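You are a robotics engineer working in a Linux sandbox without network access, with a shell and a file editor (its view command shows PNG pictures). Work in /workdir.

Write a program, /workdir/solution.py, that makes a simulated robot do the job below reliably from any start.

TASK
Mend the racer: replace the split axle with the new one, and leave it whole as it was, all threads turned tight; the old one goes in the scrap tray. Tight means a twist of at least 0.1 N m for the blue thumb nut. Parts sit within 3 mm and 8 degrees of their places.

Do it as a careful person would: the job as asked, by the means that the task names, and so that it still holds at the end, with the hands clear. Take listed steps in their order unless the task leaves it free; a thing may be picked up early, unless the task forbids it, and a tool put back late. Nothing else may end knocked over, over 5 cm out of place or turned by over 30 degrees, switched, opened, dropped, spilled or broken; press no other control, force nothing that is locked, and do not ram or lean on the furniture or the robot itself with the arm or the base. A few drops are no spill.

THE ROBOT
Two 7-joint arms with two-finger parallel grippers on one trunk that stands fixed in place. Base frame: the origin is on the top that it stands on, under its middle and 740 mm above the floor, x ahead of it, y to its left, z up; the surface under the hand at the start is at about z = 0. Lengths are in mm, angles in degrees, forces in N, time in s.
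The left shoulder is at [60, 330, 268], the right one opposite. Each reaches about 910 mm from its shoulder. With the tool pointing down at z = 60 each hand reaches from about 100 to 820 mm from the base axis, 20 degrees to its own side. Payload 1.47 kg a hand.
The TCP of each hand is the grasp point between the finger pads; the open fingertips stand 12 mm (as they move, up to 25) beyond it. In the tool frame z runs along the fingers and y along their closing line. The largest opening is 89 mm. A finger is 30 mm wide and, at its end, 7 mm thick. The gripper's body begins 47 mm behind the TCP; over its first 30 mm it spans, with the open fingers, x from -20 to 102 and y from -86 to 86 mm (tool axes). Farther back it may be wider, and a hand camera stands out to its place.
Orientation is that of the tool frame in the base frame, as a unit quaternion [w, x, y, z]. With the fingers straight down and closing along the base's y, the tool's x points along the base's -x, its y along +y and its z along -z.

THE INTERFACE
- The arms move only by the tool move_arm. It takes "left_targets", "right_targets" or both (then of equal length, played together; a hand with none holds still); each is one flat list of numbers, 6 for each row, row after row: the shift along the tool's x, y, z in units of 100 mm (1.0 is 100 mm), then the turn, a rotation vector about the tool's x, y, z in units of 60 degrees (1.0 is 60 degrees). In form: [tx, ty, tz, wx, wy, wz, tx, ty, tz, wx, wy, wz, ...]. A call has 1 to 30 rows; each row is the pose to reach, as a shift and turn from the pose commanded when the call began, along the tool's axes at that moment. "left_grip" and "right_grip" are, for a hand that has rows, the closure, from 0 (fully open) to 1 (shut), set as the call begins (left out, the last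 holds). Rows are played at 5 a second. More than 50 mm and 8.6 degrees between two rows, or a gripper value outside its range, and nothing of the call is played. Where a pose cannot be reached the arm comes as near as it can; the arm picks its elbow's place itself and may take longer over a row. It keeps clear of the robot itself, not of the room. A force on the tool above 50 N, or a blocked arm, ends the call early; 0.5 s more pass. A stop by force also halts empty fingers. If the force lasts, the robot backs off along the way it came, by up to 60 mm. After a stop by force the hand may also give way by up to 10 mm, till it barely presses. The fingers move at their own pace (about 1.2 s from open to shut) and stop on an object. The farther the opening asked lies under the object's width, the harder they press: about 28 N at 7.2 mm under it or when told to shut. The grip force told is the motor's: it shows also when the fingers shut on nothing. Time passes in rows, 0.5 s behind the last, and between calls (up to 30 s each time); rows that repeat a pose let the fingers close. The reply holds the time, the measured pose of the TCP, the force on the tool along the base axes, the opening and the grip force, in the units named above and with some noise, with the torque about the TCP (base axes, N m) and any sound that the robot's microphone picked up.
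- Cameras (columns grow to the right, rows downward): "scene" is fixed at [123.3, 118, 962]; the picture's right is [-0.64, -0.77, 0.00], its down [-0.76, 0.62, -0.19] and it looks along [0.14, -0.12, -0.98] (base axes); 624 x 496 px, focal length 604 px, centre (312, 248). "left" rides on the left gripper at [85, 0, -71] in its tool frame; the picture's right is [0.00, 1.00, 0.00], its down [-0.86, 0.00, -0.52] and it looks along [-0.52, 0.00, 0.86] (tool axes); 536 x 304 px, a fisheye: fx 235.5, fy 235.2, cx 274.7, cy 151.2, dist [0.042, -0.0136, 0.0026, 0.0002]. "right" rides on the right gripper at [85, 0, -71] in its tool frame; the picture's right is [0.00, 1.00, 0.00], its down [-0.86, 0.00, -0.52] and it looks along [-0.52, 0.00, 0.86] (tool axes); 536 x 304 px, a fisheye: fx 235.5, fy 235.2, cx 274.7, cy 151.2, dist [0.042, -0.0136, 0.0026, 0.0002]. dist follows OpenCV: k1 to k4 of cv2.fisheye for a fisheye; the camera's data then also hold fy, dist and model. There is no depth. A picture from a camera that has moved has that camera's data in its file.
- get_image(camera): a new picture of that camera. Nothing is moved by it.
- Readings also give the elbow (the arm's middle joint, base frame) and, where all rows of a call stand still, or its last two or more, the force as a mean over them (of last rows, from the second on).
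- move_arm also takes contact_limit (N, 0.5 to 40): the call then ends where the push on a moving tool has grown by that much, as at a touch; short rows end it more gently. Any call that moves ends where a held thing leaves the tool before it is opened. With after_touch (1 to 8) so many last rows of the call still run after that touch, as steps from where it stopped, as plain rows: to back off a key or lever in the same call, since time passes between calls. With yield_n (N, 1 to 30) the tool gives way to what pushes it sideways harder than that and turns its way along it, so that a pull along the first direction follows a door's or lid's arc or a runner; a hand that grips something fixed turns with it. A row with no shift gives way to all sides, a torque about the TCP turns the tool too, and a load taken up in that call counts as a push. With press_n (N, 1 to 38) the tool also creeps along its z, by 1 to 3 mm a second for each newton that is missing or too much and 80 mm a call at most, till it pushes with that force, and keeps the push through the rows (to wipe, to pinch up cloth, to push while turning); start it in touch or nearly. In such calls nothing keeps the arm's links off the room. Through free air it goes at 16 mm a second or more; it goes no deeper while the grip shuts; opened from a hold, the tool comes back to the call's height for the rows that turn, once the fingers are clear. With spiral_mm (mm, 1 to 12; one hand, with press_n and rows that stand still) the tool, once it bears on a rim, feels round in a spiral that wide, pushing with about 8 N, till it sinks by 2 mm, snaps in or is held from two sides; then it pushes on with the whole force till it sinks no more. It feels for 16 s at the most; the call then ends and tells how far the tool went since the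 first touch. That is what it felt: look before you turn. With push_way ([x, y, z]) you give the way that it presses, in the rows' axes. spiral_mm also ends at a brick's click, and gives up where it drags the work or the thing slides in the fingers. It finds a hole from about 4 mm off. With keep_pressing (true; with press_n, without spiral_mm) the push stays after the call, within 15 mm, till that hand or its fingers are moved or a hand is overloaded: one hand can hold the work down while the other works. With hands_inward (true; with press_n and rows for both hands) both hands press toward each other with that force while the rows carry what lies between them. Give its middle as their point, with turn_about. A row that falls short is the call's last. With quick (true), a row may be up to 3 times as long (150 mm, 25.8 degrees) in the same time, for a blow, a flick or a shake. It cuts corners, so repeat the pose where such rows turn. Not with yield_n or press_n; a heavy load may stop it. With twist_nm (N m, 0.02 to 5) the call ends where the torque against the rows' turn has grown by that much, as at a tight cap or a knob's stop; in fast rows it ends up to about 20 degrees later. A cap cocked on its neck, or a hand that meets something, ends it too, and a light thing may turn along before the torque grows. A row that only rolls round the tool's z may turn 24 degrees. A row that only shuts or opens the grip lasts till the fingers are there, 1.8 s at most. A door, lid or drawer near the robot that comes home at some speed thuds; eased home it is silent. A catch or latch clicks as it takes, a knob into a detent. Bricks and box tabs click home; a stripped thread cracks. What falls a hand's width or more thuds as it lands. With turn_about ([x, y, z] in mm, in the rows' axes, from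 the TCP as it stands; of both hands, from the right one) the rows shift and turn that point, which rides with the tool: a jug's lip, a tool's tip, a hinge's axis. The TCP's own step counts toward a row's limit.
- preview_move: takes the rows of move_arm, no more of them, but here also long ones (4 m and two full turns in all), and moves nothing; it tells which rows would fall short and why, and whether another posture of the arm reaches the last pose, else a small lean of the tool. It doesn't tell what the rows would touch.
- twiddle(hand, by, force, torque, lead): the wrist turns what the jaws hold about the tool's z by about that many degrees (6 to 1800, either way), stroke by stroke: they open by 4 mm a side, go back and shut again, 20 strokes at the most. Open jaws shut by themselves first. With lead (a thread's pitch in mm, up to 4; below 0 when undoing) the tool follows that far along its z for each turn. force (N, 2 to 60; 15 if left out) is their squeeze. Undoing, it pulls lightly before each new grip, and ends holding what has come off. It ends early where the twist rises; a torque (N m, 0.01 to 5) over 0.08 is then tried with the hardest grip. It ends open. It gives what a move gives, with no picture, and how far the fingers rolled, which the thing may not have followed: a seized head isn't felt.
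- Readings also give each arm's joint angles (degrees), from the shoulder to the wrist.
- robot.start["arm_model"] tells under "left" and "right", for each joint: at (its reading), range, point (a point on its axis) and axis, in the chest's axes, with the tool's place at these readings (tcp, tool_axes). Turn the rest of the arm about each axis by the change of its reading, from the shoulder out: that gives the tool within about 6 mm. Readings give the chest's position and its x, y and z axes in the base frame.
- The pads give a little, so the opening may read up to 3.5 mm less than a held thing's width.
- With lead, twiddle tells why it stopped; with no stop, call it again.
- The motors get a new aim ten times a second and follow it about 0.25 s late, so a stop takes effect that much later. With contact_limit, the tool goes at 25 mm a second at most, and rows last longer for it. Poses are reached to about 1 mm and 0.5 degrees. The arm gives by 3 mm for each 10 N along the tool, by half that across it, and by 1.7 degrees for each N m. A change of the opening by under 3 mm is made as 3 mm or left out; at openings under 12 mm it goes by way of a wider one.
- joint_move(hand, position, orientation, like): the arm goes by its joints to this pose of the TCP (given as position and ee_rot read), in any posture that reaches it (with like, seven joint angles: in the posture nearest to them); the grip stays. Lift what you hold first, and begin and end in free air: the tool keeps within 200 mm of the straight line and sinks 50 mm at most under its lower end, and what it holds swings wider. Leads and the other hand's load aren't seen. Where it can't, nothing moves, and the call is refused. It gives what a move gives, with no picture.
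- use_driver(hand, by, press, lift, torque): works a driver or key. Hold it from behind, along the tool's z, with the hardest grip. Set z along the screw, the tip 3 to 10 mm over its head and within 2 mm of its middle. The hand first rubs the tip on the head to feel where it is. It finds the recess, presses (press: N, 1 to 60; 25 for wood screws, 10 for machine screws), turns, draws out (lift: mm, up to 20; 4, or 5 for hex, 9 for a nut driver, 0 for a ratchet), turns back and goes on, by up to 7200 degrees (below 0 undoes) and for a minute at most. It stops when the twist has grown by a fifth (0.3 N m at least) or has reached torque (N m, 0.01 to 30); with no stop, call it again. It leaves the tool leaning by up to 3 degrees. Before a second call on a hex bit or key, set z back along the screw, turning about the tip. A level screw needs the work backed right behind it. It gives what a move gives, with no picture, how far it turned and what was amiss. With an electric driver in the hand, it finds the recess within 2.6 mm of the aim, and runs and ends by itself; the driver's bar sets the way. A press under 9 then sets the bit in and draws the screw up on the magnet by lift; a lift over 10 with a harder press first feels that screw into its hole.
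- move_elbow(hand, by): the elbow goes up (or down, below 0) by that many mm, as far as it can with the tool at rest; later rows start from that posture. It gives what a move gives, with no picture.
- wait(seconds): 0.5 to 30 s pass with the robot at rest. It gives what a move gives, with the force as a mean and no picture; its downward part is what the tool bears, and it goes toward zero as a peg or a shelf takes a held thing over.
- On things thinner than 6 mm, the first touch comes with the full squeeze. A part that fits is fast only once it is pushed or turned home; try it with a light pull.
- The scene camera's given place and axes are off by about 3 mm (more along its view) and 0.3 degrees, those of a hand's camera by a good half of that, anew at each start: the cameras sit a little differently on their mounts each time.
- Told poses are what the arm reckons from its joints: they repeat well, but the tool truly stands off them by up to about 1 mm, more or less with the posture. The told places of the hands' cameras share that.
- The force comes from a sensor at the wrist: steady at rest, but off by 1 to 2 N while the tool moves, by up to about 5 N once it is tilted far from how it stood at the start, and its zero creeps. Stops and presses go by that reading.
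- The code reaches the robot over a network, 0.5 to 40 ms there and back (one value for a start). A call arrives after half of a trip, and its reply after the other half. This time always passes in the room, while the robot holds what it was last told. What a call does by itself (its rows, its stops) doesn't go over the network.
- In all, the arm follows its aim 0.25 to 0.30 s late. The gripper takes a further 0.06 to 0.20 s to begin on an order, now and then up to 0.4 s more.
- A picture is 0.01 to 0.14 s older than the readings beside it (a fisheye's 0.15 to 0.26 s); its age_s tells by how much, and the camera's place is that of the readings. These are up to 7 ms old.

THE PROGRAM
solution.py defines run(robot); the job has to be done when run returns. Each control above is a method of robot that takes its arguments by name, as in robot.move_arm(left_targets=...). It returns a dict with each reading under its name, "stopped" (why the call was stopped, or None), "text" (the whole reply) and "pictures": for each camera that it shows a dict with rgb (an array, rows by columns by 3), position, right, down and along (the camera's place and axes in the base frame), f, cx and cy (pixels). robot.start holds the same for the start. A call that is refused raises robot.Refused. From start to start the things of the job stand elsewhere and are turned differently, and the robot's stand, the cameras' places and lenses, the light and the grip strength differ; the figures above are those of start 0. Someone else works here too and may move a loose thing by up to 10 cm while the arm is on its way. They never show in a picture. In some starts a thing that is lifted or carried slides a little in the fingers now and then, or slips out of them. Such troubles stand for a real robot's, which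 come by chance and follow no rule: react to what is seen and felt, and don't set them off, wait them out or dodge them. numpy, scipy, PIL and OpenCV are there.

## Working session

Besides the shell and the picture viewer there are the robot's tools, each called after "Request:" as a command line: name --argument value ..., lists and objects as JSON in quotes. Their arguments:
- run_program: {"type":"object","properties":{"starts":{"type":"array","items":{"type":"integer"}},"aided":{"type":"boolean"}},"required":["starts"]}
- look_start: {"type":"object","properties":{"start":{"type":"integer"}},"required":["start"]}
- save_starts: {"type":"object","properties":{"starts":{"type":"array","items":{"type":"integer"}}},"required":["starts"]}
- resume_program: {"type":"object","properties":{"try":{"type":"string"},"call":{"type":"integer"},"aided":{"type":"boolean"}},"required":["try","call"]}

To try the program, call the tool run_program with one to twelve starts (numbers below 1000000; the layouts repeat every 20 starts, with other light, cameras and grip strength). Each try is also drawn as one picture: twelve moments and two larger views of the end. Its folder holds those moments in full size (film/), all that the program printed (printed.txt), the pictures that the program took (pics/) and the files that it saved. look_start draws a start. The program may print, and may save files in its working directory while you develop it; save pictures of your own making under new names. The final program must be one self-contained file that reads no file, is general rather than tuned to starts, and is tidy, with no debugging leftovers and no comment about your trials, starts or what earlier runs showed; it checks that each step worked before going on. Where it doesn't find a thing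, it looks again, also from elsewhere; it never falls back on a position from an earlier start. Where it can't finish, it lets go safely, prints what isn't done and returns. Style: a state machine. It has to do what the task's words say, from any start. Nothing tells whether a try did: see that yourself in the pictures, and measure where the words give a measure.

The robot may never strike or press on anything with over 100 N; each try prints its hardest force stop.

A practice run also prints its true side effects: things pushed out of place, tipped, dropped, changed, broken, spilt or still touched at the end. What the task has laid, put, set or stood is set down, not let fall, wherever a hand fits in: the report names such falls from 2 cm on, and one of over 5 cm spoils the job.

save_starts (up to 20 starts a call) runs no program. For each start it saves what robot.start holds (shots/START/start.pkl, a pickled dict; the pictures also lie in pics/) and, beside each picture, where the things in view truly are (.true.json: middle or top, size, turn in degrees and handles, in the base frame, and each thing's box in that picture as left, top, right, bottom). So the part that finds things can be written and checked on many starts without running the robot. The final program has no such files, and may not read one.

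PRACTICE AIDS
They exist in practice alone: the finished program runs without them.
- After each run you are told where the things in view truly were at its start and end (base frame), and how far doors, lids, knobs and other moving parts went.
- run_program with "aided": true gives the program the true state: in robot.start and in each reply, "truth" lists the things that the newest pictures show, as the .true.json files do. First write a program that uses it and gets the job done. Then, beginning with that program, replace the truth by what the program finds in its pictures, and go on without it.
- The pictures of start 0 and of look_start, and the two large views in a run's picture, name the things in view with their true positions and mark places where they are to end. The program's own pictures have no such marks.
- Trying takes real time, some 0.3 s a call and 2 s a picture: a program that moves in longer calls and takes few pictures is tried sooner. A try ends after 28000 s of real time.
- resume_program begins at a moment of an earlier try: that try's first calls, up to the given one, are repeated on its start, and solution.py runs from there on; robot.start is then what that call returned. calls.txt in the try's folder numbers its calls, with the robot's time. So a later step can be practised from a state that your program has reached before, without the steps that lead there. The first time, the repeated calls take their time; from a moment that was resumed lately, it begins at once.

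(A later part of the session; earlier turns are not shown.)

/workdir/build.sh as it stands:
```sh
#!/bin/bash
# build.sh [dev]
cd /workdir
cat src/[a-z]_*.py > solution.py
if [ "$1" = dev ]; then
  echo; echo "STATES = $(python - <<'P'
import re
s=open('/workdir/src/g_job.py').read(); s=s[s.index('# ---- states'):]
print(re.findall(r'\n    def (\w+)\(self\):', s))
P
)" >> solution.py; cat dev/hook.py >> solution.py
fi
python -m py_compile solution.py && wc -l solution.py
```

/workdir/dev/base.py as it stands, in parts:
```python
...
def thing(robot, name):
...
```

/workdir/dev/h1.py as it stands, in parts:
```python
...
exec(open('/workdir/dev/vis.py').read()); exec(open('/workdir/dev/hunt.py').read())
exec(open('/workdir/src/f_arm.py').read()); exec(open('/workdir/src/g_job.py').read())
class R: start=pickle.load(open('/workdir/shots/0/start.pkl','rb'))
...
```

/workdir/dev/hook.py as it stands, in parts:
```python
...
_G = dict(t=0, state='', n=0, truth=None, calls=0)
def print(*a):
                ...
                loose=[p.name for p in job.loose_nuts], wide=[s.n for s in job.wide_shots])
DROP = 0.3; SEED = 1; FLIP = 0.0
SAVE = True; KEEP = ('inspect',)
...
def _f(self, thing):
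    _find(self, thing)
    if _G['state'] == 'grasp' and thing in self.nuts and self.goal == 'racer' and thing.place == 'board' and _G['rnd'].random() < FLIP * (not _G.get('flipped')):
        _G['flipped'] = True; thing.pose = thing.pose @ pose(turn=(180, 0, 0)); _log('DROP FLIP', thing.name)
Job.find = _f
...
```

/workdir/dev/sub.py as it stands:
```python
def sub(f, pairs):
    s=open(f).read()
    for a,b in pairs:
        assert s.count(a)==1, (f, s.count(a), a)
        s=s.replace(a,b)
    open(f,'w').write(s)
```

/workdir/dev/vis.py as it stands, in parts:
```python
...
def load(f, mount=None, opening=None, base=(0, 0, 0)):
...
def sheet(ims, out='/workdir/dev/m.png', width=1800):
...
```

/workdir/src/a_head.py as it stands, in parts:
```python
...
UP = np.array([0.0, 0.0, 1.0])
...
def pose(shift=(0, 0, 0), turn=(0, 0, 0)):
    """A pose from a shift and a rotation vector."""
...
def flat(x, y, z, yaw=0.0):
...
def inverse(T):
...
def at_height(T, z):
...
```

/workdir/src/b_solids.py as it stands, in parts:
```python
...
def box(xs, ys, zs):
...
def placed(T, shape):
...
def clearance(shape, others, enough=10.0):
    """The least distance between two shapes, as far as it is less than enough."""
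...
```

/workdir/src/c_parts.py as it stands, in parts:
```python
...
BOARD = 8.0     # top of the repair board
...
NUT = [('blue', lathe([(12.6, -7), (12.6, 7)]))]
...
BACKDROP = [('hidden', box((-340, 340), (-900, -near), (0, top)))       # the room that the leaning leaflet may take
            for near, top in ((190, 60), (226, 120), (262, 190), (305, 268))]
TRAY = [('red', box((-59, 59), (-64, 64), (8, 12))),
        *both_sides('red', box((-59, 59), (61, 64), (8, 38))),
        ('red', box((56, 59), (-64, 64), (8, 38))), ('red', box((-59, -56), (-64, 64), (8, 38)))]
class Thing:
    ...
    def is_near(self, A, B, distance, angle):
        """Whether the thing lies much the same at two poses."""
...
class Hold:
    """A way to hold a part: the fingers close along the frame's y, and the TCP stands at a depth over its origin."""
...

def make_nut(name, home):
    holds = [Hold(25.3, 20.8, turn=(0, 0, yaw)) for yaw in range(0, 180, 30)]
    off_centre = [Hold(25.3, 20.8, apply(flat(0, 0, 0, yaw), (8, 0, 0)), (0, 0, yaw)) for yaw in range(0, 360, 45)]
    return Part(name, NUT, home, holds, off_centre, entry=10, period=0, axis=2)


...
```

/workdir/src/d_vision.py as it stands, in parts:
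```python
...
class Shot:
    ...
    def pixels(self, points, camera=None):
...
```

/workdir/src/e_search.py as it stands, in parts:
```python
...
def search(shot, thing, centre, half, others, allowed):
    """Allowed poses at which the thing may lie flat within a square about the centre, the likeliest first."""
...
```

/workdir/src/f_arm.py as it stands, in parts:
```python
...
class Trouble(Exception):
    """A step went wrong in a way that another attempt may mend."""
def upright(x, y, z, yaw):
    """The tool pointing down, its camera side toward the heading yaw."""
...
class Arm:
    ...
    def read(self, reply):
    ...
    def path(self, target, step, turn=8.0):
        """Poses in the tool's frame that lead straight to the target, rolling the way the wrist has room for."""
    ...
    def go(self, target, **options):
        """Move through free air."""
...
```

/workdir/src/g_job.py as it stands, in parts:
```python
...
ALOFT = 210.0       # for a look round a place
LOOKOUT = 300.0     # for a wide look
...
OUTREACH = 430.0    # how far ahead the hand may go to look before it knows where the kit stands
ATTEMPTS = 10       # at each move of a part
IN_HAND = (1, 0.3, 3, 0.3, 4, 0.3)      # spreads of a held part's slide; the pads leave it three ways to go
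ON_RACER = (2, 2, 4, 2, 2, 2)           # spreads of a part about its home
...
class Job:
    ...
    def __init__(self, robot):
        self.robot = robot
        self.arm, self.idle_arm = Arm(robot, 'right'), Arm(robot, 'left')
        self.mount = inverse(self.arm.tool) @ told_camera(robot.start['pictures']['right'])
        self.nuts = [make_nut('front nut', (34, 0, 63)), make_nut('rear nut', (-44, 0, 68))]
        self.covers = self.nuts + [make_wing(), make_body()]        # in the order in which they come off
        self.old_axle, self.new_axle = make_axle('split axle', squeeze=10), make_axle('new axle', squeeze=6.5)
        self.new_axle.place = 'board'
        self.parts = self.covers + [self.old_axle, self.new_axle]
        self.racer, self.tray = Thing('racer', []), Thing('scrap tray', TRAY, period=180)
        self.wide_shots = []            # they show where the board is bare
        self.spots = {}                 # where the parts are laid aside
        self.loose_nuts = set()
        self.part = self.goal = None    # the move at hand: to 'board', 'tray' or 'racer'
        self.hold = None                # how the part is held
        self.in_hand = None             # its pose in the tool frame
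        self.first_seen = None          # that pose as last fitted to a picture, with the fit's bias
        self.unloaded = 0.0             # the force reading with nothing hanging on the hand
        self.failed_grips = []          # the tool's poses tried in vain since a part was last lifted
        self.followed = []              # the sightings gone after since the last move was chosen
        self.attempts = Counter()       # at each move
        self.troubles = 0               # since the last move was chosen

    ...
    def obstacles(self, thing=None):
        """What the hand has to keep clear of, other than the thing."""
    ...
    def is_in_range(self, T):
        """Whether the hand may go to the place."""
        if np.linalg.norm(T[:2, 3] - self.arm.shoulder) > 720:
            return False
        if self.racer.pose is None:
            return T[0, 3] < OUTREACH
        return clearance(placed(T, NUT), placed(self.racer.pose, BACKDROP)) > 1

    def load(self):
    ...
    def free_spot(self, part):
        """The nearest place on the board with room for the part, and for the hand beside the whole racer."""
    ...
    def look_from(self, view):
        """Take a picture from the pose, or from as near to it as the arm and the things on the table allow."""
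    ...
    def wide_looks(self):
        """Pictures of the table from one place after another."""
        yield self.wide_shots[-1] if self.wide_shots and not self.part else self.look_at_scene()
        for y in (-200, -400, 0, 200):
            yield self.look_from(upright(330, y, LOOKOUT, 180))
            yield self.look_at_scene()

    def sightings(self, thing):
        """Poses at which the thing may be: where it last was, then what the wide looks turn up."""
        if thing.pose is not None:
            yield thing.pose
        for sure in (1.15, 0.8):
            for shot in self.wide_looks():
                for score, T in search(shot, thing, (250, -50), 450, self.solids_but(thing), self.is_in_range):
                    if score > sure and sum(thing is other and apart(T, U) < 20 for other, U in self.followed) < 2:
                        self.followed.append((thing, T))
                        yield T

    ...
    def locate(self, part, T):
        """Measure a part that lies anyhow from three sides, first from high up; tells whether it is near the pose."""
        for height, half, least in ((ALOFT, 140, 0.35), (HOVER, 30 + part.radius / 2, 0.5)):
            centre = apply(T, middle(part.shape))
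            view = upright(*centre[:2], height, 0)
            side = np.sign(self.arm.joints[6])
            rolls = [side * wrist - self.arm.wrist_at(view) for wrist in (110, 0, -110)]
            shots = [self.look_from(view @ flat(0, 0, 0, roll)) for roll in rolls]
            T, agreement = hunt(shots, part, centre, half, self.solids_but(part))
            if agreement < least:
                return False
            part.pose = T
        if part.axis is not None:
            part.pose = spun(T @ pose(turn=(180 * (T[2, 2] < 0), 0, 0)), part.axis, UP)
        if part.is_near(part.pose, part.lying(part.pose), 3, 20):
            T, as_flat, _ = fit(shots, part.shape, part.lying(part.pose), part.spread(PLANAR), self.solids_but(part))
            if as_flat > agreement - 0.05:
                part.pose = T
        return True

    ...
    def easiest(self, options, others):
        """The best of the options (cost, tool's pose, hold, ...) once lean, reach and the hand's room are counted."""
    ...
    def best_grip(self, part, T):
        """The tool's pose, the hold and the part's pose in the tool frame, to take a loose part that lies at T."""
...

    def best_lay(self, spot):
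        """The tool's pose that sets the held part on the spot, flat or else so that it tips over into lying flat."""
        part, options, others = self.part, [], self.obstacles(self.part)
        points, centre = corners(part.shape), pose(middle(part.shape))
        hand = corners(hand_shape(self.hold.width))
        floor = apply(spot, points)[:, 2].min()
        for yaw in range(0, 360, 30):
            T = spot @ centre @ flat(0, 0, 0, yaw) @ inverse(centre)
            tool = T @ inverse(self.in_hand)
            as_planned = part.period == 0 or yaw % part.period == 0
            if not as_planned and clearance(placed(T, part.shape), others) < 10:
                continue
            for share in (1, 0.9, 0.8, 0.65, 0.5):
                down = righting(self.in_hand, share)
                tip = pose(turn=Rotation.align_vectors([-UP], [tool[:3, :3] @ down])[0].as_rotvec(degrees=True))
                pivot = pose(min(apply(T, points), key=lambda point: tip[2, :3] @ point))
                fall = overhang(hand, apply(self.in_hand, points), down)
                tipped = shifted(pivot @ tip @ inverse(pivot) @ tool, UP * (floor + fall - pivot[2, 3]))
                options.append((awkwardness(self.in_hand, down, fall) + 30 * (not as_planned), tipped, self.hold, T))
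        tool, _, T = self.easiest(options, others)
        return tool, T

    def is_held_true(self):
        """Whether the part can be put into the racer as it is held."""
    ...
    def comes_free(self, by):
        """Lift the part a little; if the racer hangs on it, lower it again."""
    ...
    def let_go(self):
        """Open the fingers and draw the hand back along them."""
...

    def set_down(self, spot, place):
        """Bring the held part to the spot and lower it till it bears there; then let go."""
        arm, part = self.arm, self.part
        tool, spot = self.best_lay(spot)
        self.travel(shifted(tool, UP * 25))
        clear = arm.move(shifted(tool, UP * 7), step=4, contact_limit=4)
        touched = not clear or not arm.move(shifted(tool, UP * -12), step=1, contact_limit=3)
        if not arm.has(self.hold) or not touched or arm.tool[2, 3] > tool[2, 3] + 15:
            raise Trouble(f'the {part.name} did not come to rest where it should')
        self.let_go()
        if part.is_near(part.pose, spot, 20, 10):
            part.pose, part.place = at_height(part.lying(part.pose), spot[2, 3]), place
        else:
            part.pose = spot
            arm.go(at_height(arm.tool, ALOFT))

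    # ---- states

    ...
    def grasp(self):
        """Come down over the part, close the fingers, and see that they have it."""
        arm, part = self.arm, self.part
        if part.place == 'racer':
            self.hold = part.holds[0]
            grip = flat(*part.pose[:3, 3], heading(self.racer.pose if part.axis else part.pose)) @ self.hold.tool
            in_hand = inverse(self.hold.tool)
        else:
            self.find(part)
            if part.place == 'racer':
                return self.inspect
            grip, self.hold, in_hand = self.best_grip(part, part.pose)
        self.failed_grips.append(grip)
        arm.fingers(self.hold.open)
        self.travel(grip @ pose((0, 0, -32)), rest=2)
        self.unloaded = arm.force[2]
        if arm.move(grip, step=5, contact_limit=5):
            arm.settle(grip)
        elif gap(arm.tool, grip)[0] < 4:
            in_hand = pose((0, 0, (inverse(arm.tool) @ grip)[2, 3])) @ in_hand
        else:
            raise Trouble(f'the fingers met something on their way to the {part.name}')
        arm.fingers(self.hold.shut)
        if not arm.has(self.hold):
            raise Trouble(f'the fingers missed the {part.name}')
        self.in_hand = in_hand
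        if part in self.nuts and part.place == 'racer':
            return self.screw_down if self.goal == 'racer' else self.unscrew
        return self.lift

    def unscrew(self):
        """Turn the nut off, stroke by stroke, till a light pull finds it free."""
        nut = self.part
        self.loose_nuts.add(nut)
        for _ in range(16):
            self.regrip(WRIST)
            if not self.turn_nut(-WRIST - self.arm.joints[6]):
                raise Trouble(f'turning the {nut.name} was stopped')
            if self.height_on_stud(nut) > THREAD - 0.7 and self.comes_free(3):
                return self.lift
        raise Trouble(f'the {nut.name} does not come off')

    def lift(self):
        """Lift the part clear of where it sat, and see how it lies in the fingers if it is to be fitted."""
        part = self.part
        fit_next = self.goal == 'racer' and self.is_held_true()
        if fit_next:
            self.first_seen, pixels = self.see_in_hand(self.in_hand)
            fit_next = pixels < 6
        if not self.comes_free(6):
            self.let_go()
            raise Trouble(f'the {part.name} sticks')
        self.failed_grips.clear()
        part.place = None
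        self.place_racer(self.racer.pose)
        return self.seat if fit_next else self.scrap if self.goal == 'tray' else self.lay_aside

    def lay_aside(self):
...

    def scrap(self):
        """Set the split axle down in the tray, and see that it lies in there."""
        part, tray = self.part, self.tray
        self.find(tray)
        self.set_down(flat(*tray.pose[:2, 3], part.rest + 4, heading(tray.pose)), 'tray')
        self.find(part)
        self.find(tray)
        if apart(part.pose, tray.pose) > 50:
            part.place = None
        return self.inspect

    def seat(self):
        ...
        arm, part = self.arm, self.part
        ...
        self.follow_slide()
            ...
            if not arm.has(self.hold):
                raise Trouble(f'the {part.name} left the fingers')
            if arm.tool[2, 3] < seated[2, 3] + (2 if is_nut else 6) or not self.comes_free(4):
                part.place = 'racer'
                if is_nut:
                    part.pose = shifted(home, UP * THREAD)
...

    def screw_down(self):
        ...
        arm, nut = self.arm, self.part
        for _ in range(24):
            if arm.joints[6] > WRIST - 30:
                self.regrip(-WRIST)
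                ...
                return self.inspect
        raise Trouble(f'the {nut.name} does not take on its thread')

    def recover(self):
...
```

```bash
cd /workdir; grep "SHOT" runs/019_start77/log.txt | sed -n '28,44p' | cut -c1-100 | grep -o "SHOT [0-9]*\|new([^)]*)" | tr '\n' ' '; cat > dev/t1.py <<'EOF'
exec(open('/workdir/dev/vis.py').read())
ims = []
for n in range(30, 42):
    s = load(f'runs/019_start77/s{n:03d}.pkl'); u, v = s.pixels(np.array([(111, -577, 18)]))[0].round().astype(int)
    print(n, s.camera[:3, 3].round(), u, v, s.dist is None)
    if s.camera[2, 3] > 330 and 0 < u < s.rgb.shape[1] and 0 < v < s.rgb.shape[0] and len(ims) < 3:
        im = np.clip(s.rgb, 0, 255).astype(np.uint8).copy(); cv2.circle(im, (int(u), int(v)), 30, (255, 0, 255), 1); ims.append(im)
sheet(ims, width=1200)
EOF
python dev/t1.py
```

```text
SHOT 27 new(268, -361, 26) SHOT 28 new(268, -361, 26) SHOT 29 new(268, -361, 26) SHOT 30 new(111, -577, 18) SHOT 31 new(111, -577, 18) SHOT 32 new(111, -577, 18) SHOT 33 new(111, -577, 18) SHOT 34 new(111, -577, 18) SHOT 35 new(111, -577, 18) SHOT 36 new(111, -577, 18) SHOT 37 new(111, -577, 18) SHOT 38 new(111, -577, 18) SHOT 39 new(111, -577, 18) SHOT 40 new(111, -577, 18) SHOT 41 new(111, -577, 18) SHOT 42 new(111, -577, 18) SHOT 43 new(111, -577, 18) 30 [ 167. -226.  280.] 43 73 False
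31 [ 294. -172.  280.] 302 266 False
32 [ 300. -309.  281.] 504 -7 False
33 [ 163. -127.  266.] 526 -102 False
34 [137.   9. 267.] 361 287 False
35 [ 20. -62. 267.] 15 142 False
36 [-59. 367. 795.] 497 150 True
37 [ 247. -199.  371.] 60 -20 False
38 [-59. 367. 795.] 497 150 True
39 [ 246. -400.  369.] 150 -54 False
40 [-59. 367. 795.] 497 150 True
41 [248.   1. 370.] 6 12 False
```

View /workdir/dev/m.png

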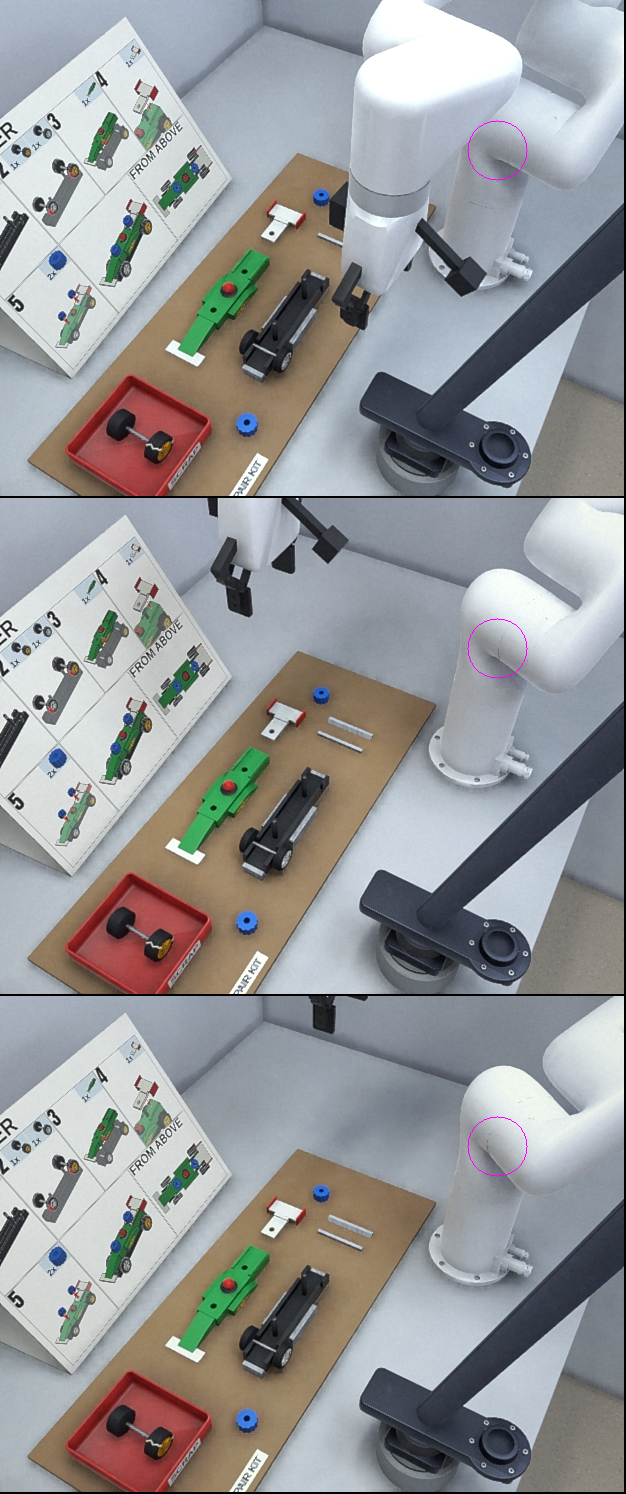

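```bash
cd /workdir; cat > dev/t1.py <<'EOF'
exec(open('/workdir/dev/vis.py').read())
s = load('runs/019_start77/s040.pkl')
for u, v in ((265, 27), (360, 50), (460, 73), (160, 100), (298, 153), (435, 207), (560, 372), (620, 240), (505, 490)):
    d = s.camera[:3, :3] @ np.r_[(np.array([u, v]) - s.centre) / s.focal, 1]; e = s.camera[:3, 3]
    print((u, v), (e - d * e[2] / d[2]).round())
EOF
python dev/t1.py
```

```text
(265, 27) [ 687. -736.    0.]
(360, 50) [ 468. -759.    0.]
(460, 73) [ 258. -785.    0.]
(160, 100) [ 723. -418.    0.]
(298, 153) [ 416. -417.    0.]
(435, 207) [ 154. -413.    0.]
(560, 372) [-112. -209.    0.]
(620, 240) [-126. -490.    0.]
(505, 490) [-102.  -20.    0.]
```

```bash
cd /workdir; python - <<'EOF'
import re, glob, numpy as np
out = []
for f in sorted(glob.glob('runs/01[6-9]*/log.txt')):
    st = ''; last = None
    for l in open(f):
        if l.startswith('STATE'):
            if 'seat' in st and 'nut' in st and 'screw_down' in l and last: out.append(last)
            st = l; last = None
        m = re.match(r"  #\d+ [\d.]+ move_ \d+ \[(.*?)\] \{'contact_limit': 3\} -> \[(.*?)\]", l)
        if m and 'seat' in st: last = (round(float(m[2].split(',')[2]) - (prev - float(m[1].split(',')[2]) + 5), 1), 'stopped' in l)
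        m = re.search(r"-> \[(.*?)\]", l)
        if m and l.startswith('  #'): prev = float(m[1].split(',')[2])
d = np.array([o[0] for o in out]); print(len(d), np.sort(d)[:8], np.sort(d)[-6:], np.median(d), sum(not o[1] for o in out))
EOF
python - <<'EOF'
import sys; sys.path.insert(0,'/workdir/dev')
from sub import sub
sub('/workdir/src/c_parts.py', [
("""            for near, top in ((190, 60), (226, 120), (262, 190), (305, 268))]
""", """            for near, top in ((190, 60), (226, 120), (262, 190), (305, 268))]
BACKDROP += [('hidden', box((-900, -650), (-900, 900), (0, 900)))]      # and the side wall
"""),
('''def make_nut(name, home):
''', '''FINGERTIPS = Hold(25.3, 26)     # on a nut, so far out that the hand can lean both ways with the nut on the board


def make_nut(name, home):
'''),
])
sub('/workdir/src/g_job.py', [
("ATTEMPTS = 10       # at each move of a part\n", "ATTEMPTS = 14       # at each move of a part\nLOOKOUTS = ((-200, 180), (-400, 90), (0, 180), (-200, 0), (200, 180))   # y and heading of the wide looks\n"),
("""        for y in (-200, -400, 0, 200):
            yield self.look_from(upright(330, y, LOOKOUT, 180))
""", """        for y, yaw in LOOKOUTS:
            yield self.look_from(upright(330, y, LOOKOUT, yaw))
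"""),
("(250, -50), 450,", "(300, -80), 560,"),
("""        if np.linalg.norm(T[:2, 3] - self.arm.shoulder) > 720:
            return False
""", """        if T[0, 3] < 70 or not 100 < np.linalg.norm(T[:2, 3] - self.arm.shoulder) < 720:
            return False
"""),
("""        return clearance(placed(T, NUT), placed(self.racer.pose, BACKDROP)) > 1
""", """        T = inverse(self.racer.pose) @ T
        return T[0, 3] > -520 and clearance(placed(T, NUT), BACKDROP) > 1
"""),
("""        self.loose_nuts = set()
""", """        self.loose_nuts = set()
        self.upside_down = set()        # nuts found out by touch, as their two faces look alike
"""),
('''tells whether it is near the pose."""
        for height''', '''tells whether it is near the pose."""
        top = UP if part.pose is None else UP + part.pose[:3, 2]
        for height'''),
("pose(turn=(180 * (T[2, 2] < 0), 0, 0))", "pose(turn=(180 * (T[:3, 2] @ top < 0), 0, 0))"),
('''    def best_lay(self, spot):
''', '''    def tipping_grip(self, nut, T):
        """The same for a nut that is to be stood on its rim: the hand leans back, to have a quarter turn ahead."""
        tools = [T @ flat(0, 0, 0, yaw) @ pose(turn=(0, 25, 0)) @ FINGERTIPS.tool for yaw in range(0, 360, 15)]
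        return self.easiest([(0, tool, FINGERTIPS, inverse(tool) @ T) for tool in tools], self.obstacles(nut))

    def best_lay(self, spot):
'''),
('''    def set_down(self, spot, place):
        """Bring the held part to the spot and lower it till it bears there; then let go."""
        arm, part = self.arm, self.part
        tool, spot = self.best_lay(spot)
        self.travel''', '''    def put_down(self, tool):
        """Bring the hand over the pose and lower it till the held part bears there; then let go."""
        arm, part = self.arm, self.part
        self.travel'''),
('''        self.let_go()
        if part.is_near(part.pose, spot, 20, 10):''', '''        self.let_go()

    def set_down(self, spot, place):
        """Lay the held part on the spot, and note whether it should now lie flat there."""
        arm, part = self.arm, self.part
        tool, spot = self.best_lay(spot)
        self.put_down(tool)
        if part.is_near(part.pose, spot, 20, 10):'''),
("""            grip, self.hold, in_hand = self.best_grip(part, part.pose)
""", """            choice = self.tipping_grip if part in self.upside_down and part.place == 'board' else self.best_grip
            grip, self.hold, in_hand = choice(part, part.pose)
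"""),
("fit_next = self.goal == 'racer' and self.is_held_true()", "fit_next = self.goal == 'racer' and self.is_held_true() and part not in self.upside_down"),
("""        return self.seat if fit_next else self.scrap if self.goal == 'tray' else self.lay_aside
""", """        if self.hold is FINGERTIPS:
            return self.turn_over
        return self.seat if fit_next else self.scrap if self.goal == 'tray' else self.lay_aside
"""),
('''    def scrap(self):
''', '''    def turn_over(self):
        """Stand a nut that lay the wrong way up on its rim; from there it is righted like any part that lies askew."""
        nut = self.part
        x, y, _ = self.free_spot(nut)[:3, 3]
        leaning = pose(turn=(0, -65, 0)) @ self.hold.tool
        options = [(0, flat(x, y, BOARD + nut.radius, yaw) @ leaning, self.hold) for yaw in range(0, 360, 15)]
        self.put_down(self.easiest(options, self.obstacles(nut))[0])
        nut.pose = nut.pose @ pose(turn=(180, 0, 0))
        self.upside_down.discard(nut)
        self.arm.go(at_height(self.arm.tool, ALOFT))
        return self.inspect

    def scrap(self):
'''),
("""                raise Trouble(f'the {part.name} left the fingers')
""", """                raise Trouble(f'the {part.name} left the fingers')
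            if is_nut and arm.tool[2, 3] < seated[2, 3] - 3.5:
                return self.take_back
"""),
("        for _ in range(24):\n", "        for _ in range(16):\n"),
("""        raise Trouble(f'the {nut.name} does not take on its thread')
""", '''        return self.take_back

    def take_back(self):
        """A nut that slides down its stud, or turns on it without end, is the wrong way up."""
        if not self.comes_free(3):
            raise Trouble(f'the {self.part.name} is on its thread, but does not get tight')
        self.upside_down.add(self.part)
        return self.lift
'''),
])
EOF
awk 'length > 120 {print FILENAME":"FNR": "$0}' src/*.py
```

```text
73 [-5.8 -5.2 -0.9 -0.6 -0.6 -0.6 -0.5 -0.5] [0.7 0.7 0.8 0.8 0.9 0.9] 0.0 2
```

```bash
cd /workdir; python - <<'EOF'
import sys; sys.path.insert(0,'/workdir/dev')
from sub import sub
sub('/workdir/src/g_job.py', [
("""            if is_nut and arm.tool[2, 3] < seated[2, 3] - 3.5:
                return self.take_back
""", ""),
("""                    return self.screw_down
                self.let_go()
""", """                    return self.take_back if arm.tool[2, 3] < seated[2, 3] - 3.5 else self.screw_down
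                self.let_go()
"""),
])
sub('/workdir/dev/hook.py', [("thing.pose = thing.pose @ pose(turn=(180, 0, 0)); _log", "self.upside_down.add(thing); _log"), ("FLIP = 0.0", "FLIP = 0.7"),
  ("(not _G.get('flipped'))", "(not _G.get('flipped') and not any('nut' in k[0] for k, v in _G['drops'].items() if v))")])
EOF
./build.sh dev
```

```text
1559 solution.py
```

Request:
run_program --starts '[64,68,77,55,61,65,62,74]' --aided true

```text
start 64: the program ran to its end; ended at 2275 s after 1450 calls; force stops 0; side effects: none; picture: runs/020_start64/film.png
truly, at the start (base frame, mm): narrow axle middle [230.0, -22.0, 29.0], turned -90.0 degrees; new axle middle [267.0, -354.0, 26.0], turned 171.0 degrees; green racer body middle [230.0, -66.0, 54.0], turned -90.0 degrees; white racer wing middle [230.0, -146.0, 62.0], turned -90.0 degrees; blue thumb nut middle [230.0, -46.0, 63.0], turned -90.0 degrees; blue thumb nut middle [230.0, -124.0, 68.0], turned -90.0 degrees; split axle middle [230.0, -142.0, 29.0], turned -90.0 degrees; scrap tray top [295.0, 155.0, 12.0], turned -90.0 degrees; racer leaflet middle [540.0, -62.0, 133.0], turned -84.0 degrees; scrap tray middle [295.0, 155.0, 23.0], turned -90.0 degrees; racer chassis middle [230.0, -80.0, 44.0], turned -90.0 degrees; racer repair kit board middle [275.0, -80.0, 14.0], turned -90.0 degrees; red t-shirt middle [383.0, 401.0, 32.0], its own corners (two of the hem, then the upper outer ends) [[304.0, 397.0, 1.0], [376.0, 406.0, 1.0], [432.0, 303.0, 1.0], [328.0, 478.0, 1.0]], the middle of its top edge [466.0, 380.0, 5.0], 20% lying open
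truly, at the end (base frame, mm): narrow axle middle [227.0, -30.0, 29.0], turned -91.0 degrees; new axle middle [226.0, -150.0, 29.0], turned -91.0 degrees; green racer body middle [227.0, -74.0, 54.0], turned -91.0 degrees; white racer wing middle [225.0, -153.0, 62.0], turned -92.0 degrees; blue thumb nut middle [227.0, -54.0, 63.0], turned 39.0 degrees; blue thumb nut middle [226.0, -132.0, 68.0], turned -46.0 degrees; split axle middle [293.0, 148.0, 30.0], turned 90.0 degrees; scrap tray top [292.0, 147.0, 12.0], turned -90.0 degrees; racer chassis middle [226.0, -88.0, 44.0], turned -91.0 degrees; racer repair kit board middle [271.0, -88.0, 14.0], turned -90.0 degrees; red t-shirt middle [383.0, 401.0, 32.0], its own corners (two of the hem, then the upper outer ends) [[304.0, 397.0, 1.0], [376.0, 406.0, 1.0], [432.0, 303.0, 1.0], [328.0, 478.0, 1.0]], the middle of its top edge [466.0, 380.0, 5.0], 20% lying open; racer leaflet middle [540.0, -62.0, 133.0], turned -84.0 degrees; scrap tray middle [292.0, 147.0, 23.0], turned -90.0 degrees; blue plug middle [137.0, 612.0, 6.0], turned -90.0 degrees; blue plug middle [137.0, 658.0, 6.0], turned -90.0 degrees
2274.7 ('The racer is whole again with its new axle and tight nuts;

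start 68: the program ran to its end; ended at 1154 s after 721 calls; force stops 0; side effects: none; picture: runs/020_start68/film.png
truly, at the start (base frame, mm): narrow axle middle [280.0, 28.0, 29.0], turned -90.0 degrees; new axle middle [290.0, -215.0, 26.0], turned -90.0 degrees; green racer body middle [280.0, -16.0, 54.0], turned -90.0 degrees; white racer wing middle [280.0, -96.0, 62.0], turned -90.0 degrees; blue thumb nut middle [280.0, 4.0, 63.0], turned -90.0 degrees; blue thumb nut middle [280.0, -74.0, 68.0], turned -90.0 degrees; split axle middle [280.0, -92.0, 29.0], turned -90.0 degrees; scrap tray top [345.0, 205.0, 12.0], turned -90.0 degrees; scrap tray middle [345.0, 205.0, 23.0], turned -90.0 degrees; racer chassis middle [280.0, -30.0, 44.0], turned -90.0 degrees; racer repair kit board middle [325.0, -30.0, 14.0], turned -90.0 degrees; racer leaflet middle [583.0, -6.0, 133.0], turned -88.0 degrees; red t-shirt middle [433.0, 451.0, 32.0], its own corners (two of the hem, then the upper outer ends) [[354.0, 447.0, 1.0], [426.0, 456.0, 1.0], [482.0, 353.0, 1.0], [378.0, 528.0, 1.0]], the middle of its top edge [516.0, 430.0, 5.0], 20% lying open
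truly, at the end (base frame, mm): narrow axle middle [280.0, 28.0, 29.0], turned -89.0 degrees; new axle middle [280.0, -91.0, 29.0], turned -90.0 degrees; green racer body middle [280.0, -16.0, 54.0], turned -90.0 degrees; white racer wing middle [280.0, -96.0, 62.0], turned -90.0 degrees; blue thumb nut middle [280.0, 4.0, 63.0], turned 83.0 degrees; blue thumb nut middle [280.0, -74.0, 68.0], turned 111.0 degrees; split axle middle [347.0, 205.0, 30.0], turned -90.0 degrees; scrap tray top [345.0, 206.0, 12.0], turned -90.0 degrees; racer chassis middle [280.0, -30.0, 44.0], turned -91.0 degrees; racer repair kit board middle [325.0, -30.0, 14.0], turned -90.0 degrees; racer leaflet middle [583.0, -6.0, 133.0], turned -88.0 degrees; red t-shirt middle [433.0, 451.0, 32.0], its own corners (two of the hem, then the upper outer ends) [[354.0, 447.0, 1.0], [426.0, 456.0, 1.0], [482.0, 353.0, 1.0], [378.0, 528.0, 1.0]], the middle of its top edge [516.0, 430.0, 5.0], 20% lying open; scrap tray middle [345.0, 206.0, 23.0], turned -90.0 degrees; blue plug middle [187.0, 662.0, 6.0], turned -90.0 degrees; blue plug middle [187.0, 708.0, 6.0], turned -90.0 degrees
1154.4 ('The racer is whole again with its new axle and tight nuts;

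start 77: the program ran to its end; ended at 1786 s after 1174 calls; force stops 1, the hardest at 50 N; side effects: none; picture: runs/020_start77/film.png
truly, at the start (base frame, mm): narrow axle middle [230.0, -22.0, 29.0], turned -90.0 degrees; new axle middle [268.0, -361.0, 26.0], turned 45.0 degrees; green racer body middle [230.0, -66.0, 54.0], turned -90.0 degrees; white racer wing middle [230.0, -146.0, 62.0], turned -90.0 degrees; blue thumb nut middle [230.0, -46.0, 63.0], turned -90.0 degrees; blue thumb nut middle [230.0, -124.0, 68.0], turned -90.0 degrees; split axle middle [230.0, -142.0, 29.0], turned -90.0 degrees; scrap tray top [295.0, 155.0, 12.0], turned -90.0 degrees; racer leaflet middle [548.0, -74.0, 133.0], turned -86.0 degrees; scrap tray middle [295.0, 155.0, 23.0], turned -90.0 degrees; racer repair kit board middle [275.0, -80.0, 14.0], turned -90.0 degrees; racer chassis middle [230.0, -80.0, 44.0], turned -90.0 degrees; red t-shirt middle [383.0, 401.0, 32.0], its own corners (two of the hem, then the upper outer ends) [[304.0, 397.0, 1.0], [376.0, 406.0, 1.0], [432.0, 303.0, 1.0], [328.0, 478.0, 1.0]], the middle of its top edge [466.0, 380.0, 5.0], 20% lying open
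truly, at the end (base frame, mm): narrow axle middle [230.0, -22.0, 29.0], turned -91.0 degrees; new axle middle [230.0, -142.0, 29.0], turned 90.0 degrees; green racer body middle [231.0, -66.0, 54.0], turned -90.0 degrees; white racer wing middle [230.0, -146.0, 62.0], turned -90.0 degrees; blue thumb nut middle [197.0, 73.0, 15.0], turned 10.0 degrees; blue thumb nut middle [338.0, -91.0, 15.0], turned -11.0 degrees; split axle middle [296.0, 154.0, 30.0], turned -90.0 degrees; scrap tray top [295.0, 155.0, 12.0], turned -90.0 degrees; racer chassis middle [230.0, -79.0, 44.0], turned -90.0 degrees; racer repair kit board middle [275.0, -80.0, 14.0], turned -90.0 degrees; racer leaflet middle [548.0, -74.0, 133.0], turned -86.0 degrees; scrap tray middle [295.0, 155.0, 23.0], turned -90.0 degrees; red t-shirt middle [383.0, 401.0, 32.0], its own corners (two of the hem, then the upper outer ends) [[304.0, 397.0, 1.0], [376.0, 406.0, 1.0], [432.0, 303.0, 1.0], [328.0, 478.0, 1.0]], the middle of its top edge [466.0, 380.0, 5.0], 20% lying open; blue plug middle [137.0, 612.0, 6.0], turned -90.0 degrees
1751.8 ('Not done:', 'the front nut is not on the racer; the rear n

start 55: the program ran to its end; ended at 1164 s after 746 calls; force stops 0; side effects: none; picture: runs/020_start55/film.png
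truly, at the start (base frame, mm): narrow axle middle [280.0, 28.0, 29.0], turned -90.0 degrees; new axle middle [316.0, -292.0, 26.0], turned 92.0 degrees; green racer body middle [280.0, -16.0, 54.0], turned -90.0 degrees; white racer wing middle [280.0, -96.0, 62.0], turned -90.0 degrees; blue thumb nut middle [280.0, 4.0, 63.0], turned -90.0 degrees; blue thumb nut middle [280.0, -74.0, 68.0], turned -90.0 degrees; split axle middle [280.0, -92.0, 29.0], turned -90.0 degrees; scrap tray top [345.0, 205.0, 12.0], turned -90.0 degrees; scrap tray middle [345.0, 205.0, 23.0], turned -90.0 degrees; racer leaflet middle [589.0, -18.0, 133.0], turned -87.0 degrees; racer chassis middle [280.0, -30.0, 44.0], turned -90.0 degrees; racer repair kit board middle [325.0, -30.0, 14.0], turned -90.0 degrees; red t-shirt middle [433.0, 451.0, 32.0], its own corners (two of the hem, then the upper outer ends) [[354.0, 447.0, 1.0], [426.0, 456.0, 1.0], [482.0, 353.0, 1.0], [378.0, 528.0, 1.0]], the middle of its top edge [516.0, 430.0, 5.0], 20% lying open
truly, at the end (base frame, mm): narrow axle middle [280.0, 29.0, 29.0], turned -90.0 degrees; new axle middle [279.0, -91.0, 29.0], turned 90.0 degrees; green racer body middle [280.0, -15.0, 54.0], turned -91.0 degrees; white racer wing middle [279.0, -95.0, 62.0], turned -91.0 degrees; blue thumb nut middle [280.0, 4.0, 63.0], turned 105.0 degrees; blue thumb nut middle [279.0, -74.0, 68.0], turned 175.0 degrees; split axle middle [347.0, 205.0, 30.0], turned -90.0 degrees; scrap tray top [345.0, 205.0, 12.0], turned -90.0 degrees; racer chassis middle [280.0, -30.0, 44.0], turned -91.0 degrees; racer repair kit board middle [325.0, -30.0, 14.0], turned -90.0 degrees; red t-shirt middle [433.0, 451.0, 32.0], its own corners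 (two of the hem, then the upper outer ends) [[354.0, 447.0, 1.0], [426.0, 456.0, 1.0], [482.0, 353.0, 1.0], [378.0, 528.0, 1.0]], the middle of its top edge [516.0, 430.0, 5.0], 20% lying open; racer leaflet middle [589.0, -18.0, 133.0], turned -87.0 degrees; scrap tray middle [345.0, 205.0, 23.0], turned -90.0 degrees; blue plug middle [187.0, 662.0, 6.0], turned -90.0 degrees
1164.1 ('The racer is whole again with its new axle and tight nuts;

start 61: the program ran to its end; ended at 1041 s after 657 calls; force stops 0; side effects: none; picture: runs/020_start61/film.png
truly, at the start (base frame, mm): narrow axle middle [230.0, -22.0, 29.0], turned -90.0 degrees; new axle middle [243.0, -323.0, 26.0], turned -139.0 degrees; green racer body middle [230.0, -67.0, 54.0], turned -90.0 degrees; white racer wing middle [230.0, -147.0, 62.0], turned -90.0 degrees; blue thumb nut middle [230.0, -46.0, 63.0], turned -90.0 degrees; blue thumb nut middle [230.0, -124.0, 68.0], turned -90.0 degrees; split axle middle [230.0, -142.0, 29.0], turned -90.0 degrees; scrap tray top [295.0, 155.0, 12.0], turned -90.0 degrees; scrap tray middle [295.0, 155.0, 23.0], turned -90.0 degrees; racer leaflet middle [548.0, -94.0, 133.0], turned -93.0 degrees; racer chassis middle [230.0, -80.0, 44.0], turned -90.0 degrees; racer repair kit board middle [275.0, -80.0, 14.0], turned -90.0 degrees; red t-shirt middle [383.0, 401.0, 32.0], its own corners (two of the hem, then the upper outer ends) [[304.0, 396.0, 1.0], [376.0, 406.0, 1.0], [432.0, 303.0, 1.0], [328.0, 478.0, 1.0]], the middle of its top edge [466.0, 379.0, 5.0], 20% lying open
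truly, at the end (base frame, mm): narrow axle middle [231.0, -22.0, 29.0], turned -91.0 degrees; new axle middle [230.0, -142.0, 29.0], turned -90.0 degrees; green racer body middle [230.0, -66.0, 54.0], turned -91.0 degrees; white racer wing middle [229.0, -146.0, 62.0], turned -91.0 degrees; blue thumb nut middle [231.0, -46.0, 63.0], turned 97.0 degrees; blue thumb nut middle [230.0, -124.0, 68.0], turned -124.0 degrees; split axle middle [296.0, 154.0, 30.0], turned -91.0 degrees; scrap tray top [295.0, 155.0, 12.0], turned -90.0 degrees; racer chassis middle [230.0, -80.0, 44.0], turned -91.0 degrees; racer repair kit board middle [275.0, -80.0, 14.0], turned -90.0 degrees; red t-shirt middle [383.0, 401.0, 32.0], its own corners (two of the hem, then the upper outer ends) [[304.0, 396.0, 1.0], [376.0, 406.0, 1.0], [432.0, 303.0, 1.0], [328.0, 478.0, 1.0]], the middle of its top edge [466.0, 379.0, 5.0], 20% lying open; racer leaflet middle [548.0, -94.0, 133.0], turned -93.0 degrees; scrap tray middle [295.0, 155.0, 23.0], turned -90.0 degrees; blue plug middle [137.0, 612.0, 6.0], turned -90.0 degrees; blue plug middle [137.0, 658.0, 6.0], turned -90.0 degrees
1041.0 ('The racer is whole again with its new axle and tight nuts;

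start 65: the program ran to its end; ended at 991 s after 600 calls; force stops 0; side effects: none; picture: runs/020_start65/film.png
truly, at the start (base frame, mm): narrow axle middle [280.0, -72.0, 29.0], turned -90.0 degrees; new axle middle [311.0, -392.0, 26.0], turned -135.0 degrees; green racer body middle [280.0, -117.0, 54.0], turned -90.0 degrees; white racer wing middle [280.0, -197.0, 62.0], turned -90.0 degrees; blue thumb nut middle [280.0, -96.0, 63.0], turned -90.0 degrees; blue thumb nut middle [280.0, -174.0, 68.0], turned -90.0 degrees; split axle middle [280.0, -192.0, 29.0], turned -90.0 degrees; scrap tray top [345.0, 105.0, 12.0], turned -90.0 degrees; scrap tray middle [345.0, 105.0, 23.0], turned -90.0 degrees; racer leaflet middle [603.0, -182.0, 133.0], turned -90.0 degrees; racer repair kit board middle [325.0, -130.0, 14.0], turned -90.0 degrees; racer chassis middle [280.0, -130.0, 44.0], turned -90.0 degrees; red t-shirt middle [433.0, 351.0, 32.0], its own corners (two of the hem, then the upper outer ends) [[354.0, 346.0, 1.0], [426.0, 356.0, 1.0], [482.0, 253.0, 1.0], [378.0, 428.0, 1.0]], the middle of its top edge [516.0, 329.0, 5.0], 20% lying open
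truly, at the end (base frame, mm): narrow axle middle [281.0, -72.0, 29.0], turned -91.0 degrees; new axle middle [279.0, -193.0, 29.0], turned -91.0 degrees; green racer body middle [280.0, -117.0, 54.0], turned -91.0 degrees; white racer wing middle [279.0, -197.0, 62.0], turned -91.0 degrees; blue thumb nut middle [280.0, -96.0, 63.0], turned 59.0 degrees; blue thumb nut middle [279.0, -174.0, 68.0], turned 114.0 degrees; split axle middle [345.0, 105.0, 30.0], turned -90.0 degrees; scrap tray top [345.0, 105.0, 12.0], turned -90.0 degrees; racer chassis middle [280.0, -130.0, 44.0], turned -91.0 degrees; racer repair kit board middle [325.0, -130.0, 14.0], turned -90.0 degrees; racer leaflet middle [603.0, -182.0, 133.0], turned -90.0 degrees; red t-shirt middle [433.0, 351.0, 32.0], its own corners (two of the hem, then the upper outer ends) [[354.0, 346.0, 1.0], [426.0, 356.0, 1.0], [482.0, 253.0, 1.0], [378.0, 428.0, 1.0]], the middle of its top edge [516.0, 329.0, 5.0], 20% lying open; scrap tray middle [345.0, 105.0, 23.0], turned -90.0 degrees
991.1 ('The racer is whole again with its new axle and tight nuts;

start 62: the program ran to its end; ended at 1351 s after 905 calls; force stops 0; side effects: none; picture: runs/020_start62/film.png
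truly, at the start (base frame, mm): narrow axle middle [230.0, -122.0, 29.0], turned -90.0 degrees; new axle middle [299.0, -420.0, 26.0], turned 49.0 degrees; green racer body middle [230.0, -166.0, 54.0], turned -90.0 degrees; white racer wing middle [230.0, -246.0, 62.0], turned -90.0 degrees; blue thumb nut middle [230.0, -146.0, 63.0], turned -90.0 degrees; blue thumb nut middle [230.0, -224.0, 68.0], turned -90.0 degrees; split axle middle [230.0, -242.0, 29.0], turned -90.0 degrees; scrap tray top [295.0, 55.0, 12.0], turned -90.0 degrees; scrap tray middle [295.0, 55.0, 23.0], turned -90.0 degrees; racer chassis middle [230.0, -180.0, 44.0], turned -90.0 degrees; racer repair kit board middle [275.0, -180.0, 14.0], turned -90.0 degrees; racer leaflet middle [555.0, -197.0, 133.0], turned -87.0 degrees
truly, at the end (base frame, mm): narrow axle middle [231.0, -121.0, 29.0], turned -91.0 degrees; new axle middle [228.0, -241.0, 29.0], turned 90.0 degrees; green racer body middle [230.0, -165.0, 54.0], turned -92.0 degrees; white racer wing middle [212.0, -330.0, 15.0], turned 89.0 degrees; blue thumb nut middle [197.0, -28.0, 15.0], turned -148.0 degrees; blue thumb nut middle [300.0, -152.0, 21.0], turned -22.0 degrees; split axle middle [297.0, 55.0, 30.0], turned -90.0 degrees; scrap tray top [295.0, 56.0, 12.0], turned -90.0 degrees; racer chassis middle [230.0, -179.0, 44.0], turned -91.0 degrees; racer repair kit board middle [275.0, -180.0, 14.0], turned -90.0 degrees; racer leaflet middle [555.0, -197.0, 133.0], turned -87.0 degrees; scrap tray middle [295.0, 56.0, 23.0], turned -90.0 degrees; red t-shirt middle [383.0, 301.0, 32.0], its own corners (two of the hem, then the upper outer ends) [[304.0, 297.0, 1.0], [376.0, 306.0, 1.0], [432.0, 203.0,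 1.0], [328.0, 378.0, 1.0]], the middle of its top edge [466.0, 280.0, 5.0], 20% lying open; blue plug middle [137.0, 512.0, 6.0], turned -90.0 degrees; blue plug middle [137.0, 558.0, 6.0], turned -90.0 degrees; green plug middle [140.0, 622.0, 6.0], turned -90.0 degrees
1315.8 ('Not done:', 'the front nut is not on the racer; the rear n

start 74: the program ran to its end; ended at 952 s after 618 calls; force stops 0; side effects: none; picture: runs/020_start74/film.png
truly, at the start (base frame, mm): narrow axle middle [230.0, -22.0, 29.0], turned -90.0 degrees; new axle middle [240.0, -265.0, 26.0], turned -90.0 degrees; green racer body middle [230.0, -66.0, 54.0], turned -90.0 degrees; white racer wing middle [230.0, -146.0, 62.0], turned -90.0 degrees; blue thumb nut middle [230.0, -46.0, 63.0], turned -90.0 degrees; blue thumb nut middle [230.0, -124.0, 68.0], turned -90.0 degrees; split axle middle [230.0, -142.0, 29.0], turned -90.0 degrees; scrap tray top [295.0, 155.0, 12.0], turned -90.0 degrees; racer leaflet middle [524.0, -144.0, 133.0], turned -90.0 degrees; scrap tray middle [295.0, 155.0, 23.0], turned -90.0 degrees; racer chassis middle [230.0, -80.0, 44.0], turned -90.0 degrees; racer repair kit board middle [275.0, -80.0, 14.0], turned -90.0 degrees; red t-shirt middle [383.0, 401.0, 32.0], its own corners (two of the hem, then the upper outer ends) [[304.0, 397.0, 1.0], [376.0, 406.0, 1.0], [432.0, 303.0, 1.0], [328.0, 478.0, 1.0]], the middle of its top edge [466.0, 380.0, 5.0], 20% lying open
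truly, at the end (base frame, mm): narrow axle middle [230.0, -22.0, 29.0], turned -90.0 degrees; new axle middle [312.0, -357.0, 26.0], turned -91.0 degrees; green racer body middle [329.0, -64.0, 24.0], turned -90.0 degrees; white racer wing middle [341.0, -237.0, 16.0], turned -90.0 degrees; blue thumb nut middle [198.0, 73.0, 15.0], turned -172.0 degrees; blue thumb nut middle [312.0, -316.0, 15.0], turned -134.0 degrees; split axle middle [296.0, 156.0, 30.0], turned -91.0 degrees; scrap tray top [295.0, 156.0, 12.0], turned -90.0 degrees; racer leaflet middle [524.0, -144.0, 133.0], turned -90.0 degrees; red t-shirt middle [383.0, 401.0, 32.0], its own corners (two of the hem, then the upper outer ends) [[304.0, 397.0, 1.0], [376.0, 406.0, 1.0], [432.0, 303.0, 1.0], [328.0, 478.0, 1.0]], the middle of its top edge [466.0, 380.0, 5.0], 20% lying open; racer chassis middle [230.0, -80.0, 44.0], turned -91.0 degrees; racer repair kit board middle [275.0, -80.0, 14.0], turned -90.0 degrees; blue plug middle [137.0, 612.0, 6.0], turned -90.0 degrees; blue plug middle [137.0, 658.0, 6.0], turned -90.0 degrees
947.9 ('Not done:', 'the new axle is not on the racer; the front n
```

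```bash
cd /workdir; for s in 74 62 77 64; do dev/sm.sh 020_start$s | cut -c1-80 | awk '{k=$0; sub(/^ *[0-9]+ /,"",k); sub(/ a[01]\..*/,"",k); if (k!=p) print; p=k}' | head -26; done
```

```text
== 020_start74
 132 DROP front nut board [-33, 152, 90]
 154   hunt front nut true [199, 74, 15] t0 a0.93 
 361 DROP wing board [-1, -89, 104]
 382   hunt wing true [238, -225, 16] t180 a0.93 
 466   hunt wing true [342, -167, 16] t180 a0.92 BAD err 5 t10
 563   hunt wing true [342, -168, 14] t168 a0.93 BAD err 5 t2
 677   hunt wing true [341, -225, 16] t0 a0.94 
 893 DROP new axle racer [-1, -62, 96]
 909 lay_aside: the new axle did not come to rest where it should
 948 Not done: the new axle is not on the racer; the front nut is not on the rac
== 020_start62
 254 DROP rear nut board [8, -54, 110]
 274   hunt rear nut true [284, -25, 21] t90 a0.00 BAD err 149 t119
 400   hunt rear nut true [278, -40, 15] t180 a0.79 
 611 DROP new axle racer [-0, -62, 109]
 632   hunt new axle true [230, -241, 29] t2 a0.99 
 726 grasp: the fingers met something on their way to the wing
 748   hunt wing true [331, -277, 16] t0 a0.94 
 961 turn_over: the rear nut did not come to rest where it should
 1076 DROP rear nut racer [83, -27, 244]
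 1097   hunt rear nut true [334, -160, 21] t90 a0.78 
 1200   hunt rear nut true [335, -159, 15] t180 a0.88 
 1304 turn_over: the rear nut did not come to rest where it should
 1309 recover: it found no way there; nothing moved
 1316 Not done: the front nut is not on the racer; the rear nut is not on the ra
== 020_start77
 486 DROP wing racer [77, -145, 104]
 508   hunt wing true [305, -203, 16] t0 a0.94 
 625 DROP FLIP rear nut
 654 turn_over: the arm fell short
 743   hunt rear nut true [313, -323, 20] t90 a0.75 
 839   hunt rear nut true [315, -319, 15] t180 a0.93 
 1028 turn_over: the rear nut did not come to rest where it should
 1228   hunt wing true [228, -146, 64] t8 a0.98 
 1331 turn_over: the rear nut did not come to rest where it should
 1498 DROP rear nut racer [94, -10, 98]
 1519   hunt rear nut true [322, -99, 15] t180 a0.94 
 1553   hunt wing true [227, -145, 64] t8 a0.97 
 1581   hunt rear nut true [322, -99, 15] t180 a0.91 
 1643   hunt wing true [227, -145, 64] t8 a0.97 
 1740 FORCE
 1740 turn_over: the arm was stopped on its way
 1745 recover: it found no way there; nothing moved
 1752 Not done: the front nut is not on the racer; the rear nut is not on the ra
== 020_start64
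 146 DROP front nut board [-5, 53, 106]
 166   hunt front nut true [224, -10, 60] t10 a0.99 
 430 DROP split axle tray [4, -47, 115]
 450   hunt split axle true [249, -146, 41] t108 a0.89 
 572 seat: the new axle is not in the fingers as it should be
 591   hunt new axle true [256, -353, 26] t18 a0.21 BAD err 406 t84
 825 DROP wing racer [77, -150, 104]
 845   hunt wing true [299, -201, 16] t0 a0.95 
 1096 DROP front nut racer [-19, 100, 105]
 1116   hunt front nut true [180, 5, 15] t180 a0.82 
 1228 turn_over: the front nut did not come to rest where it should
 1309   hunt front nut true [311, -74, 21] t90 a0.77 BAD err 4 t173
 1508 seat: the front nut does not go into its place
 1711 lay_aside: the arm was stopped on its way
 1730   hunt front nut true [306, -77, 15] t180 a0.91 
 2037   hunt front nut true [312, -33, 20] t90 a0.77 
 2087   hunt front nut true [313, -31, 15] t0 a0.91 
```

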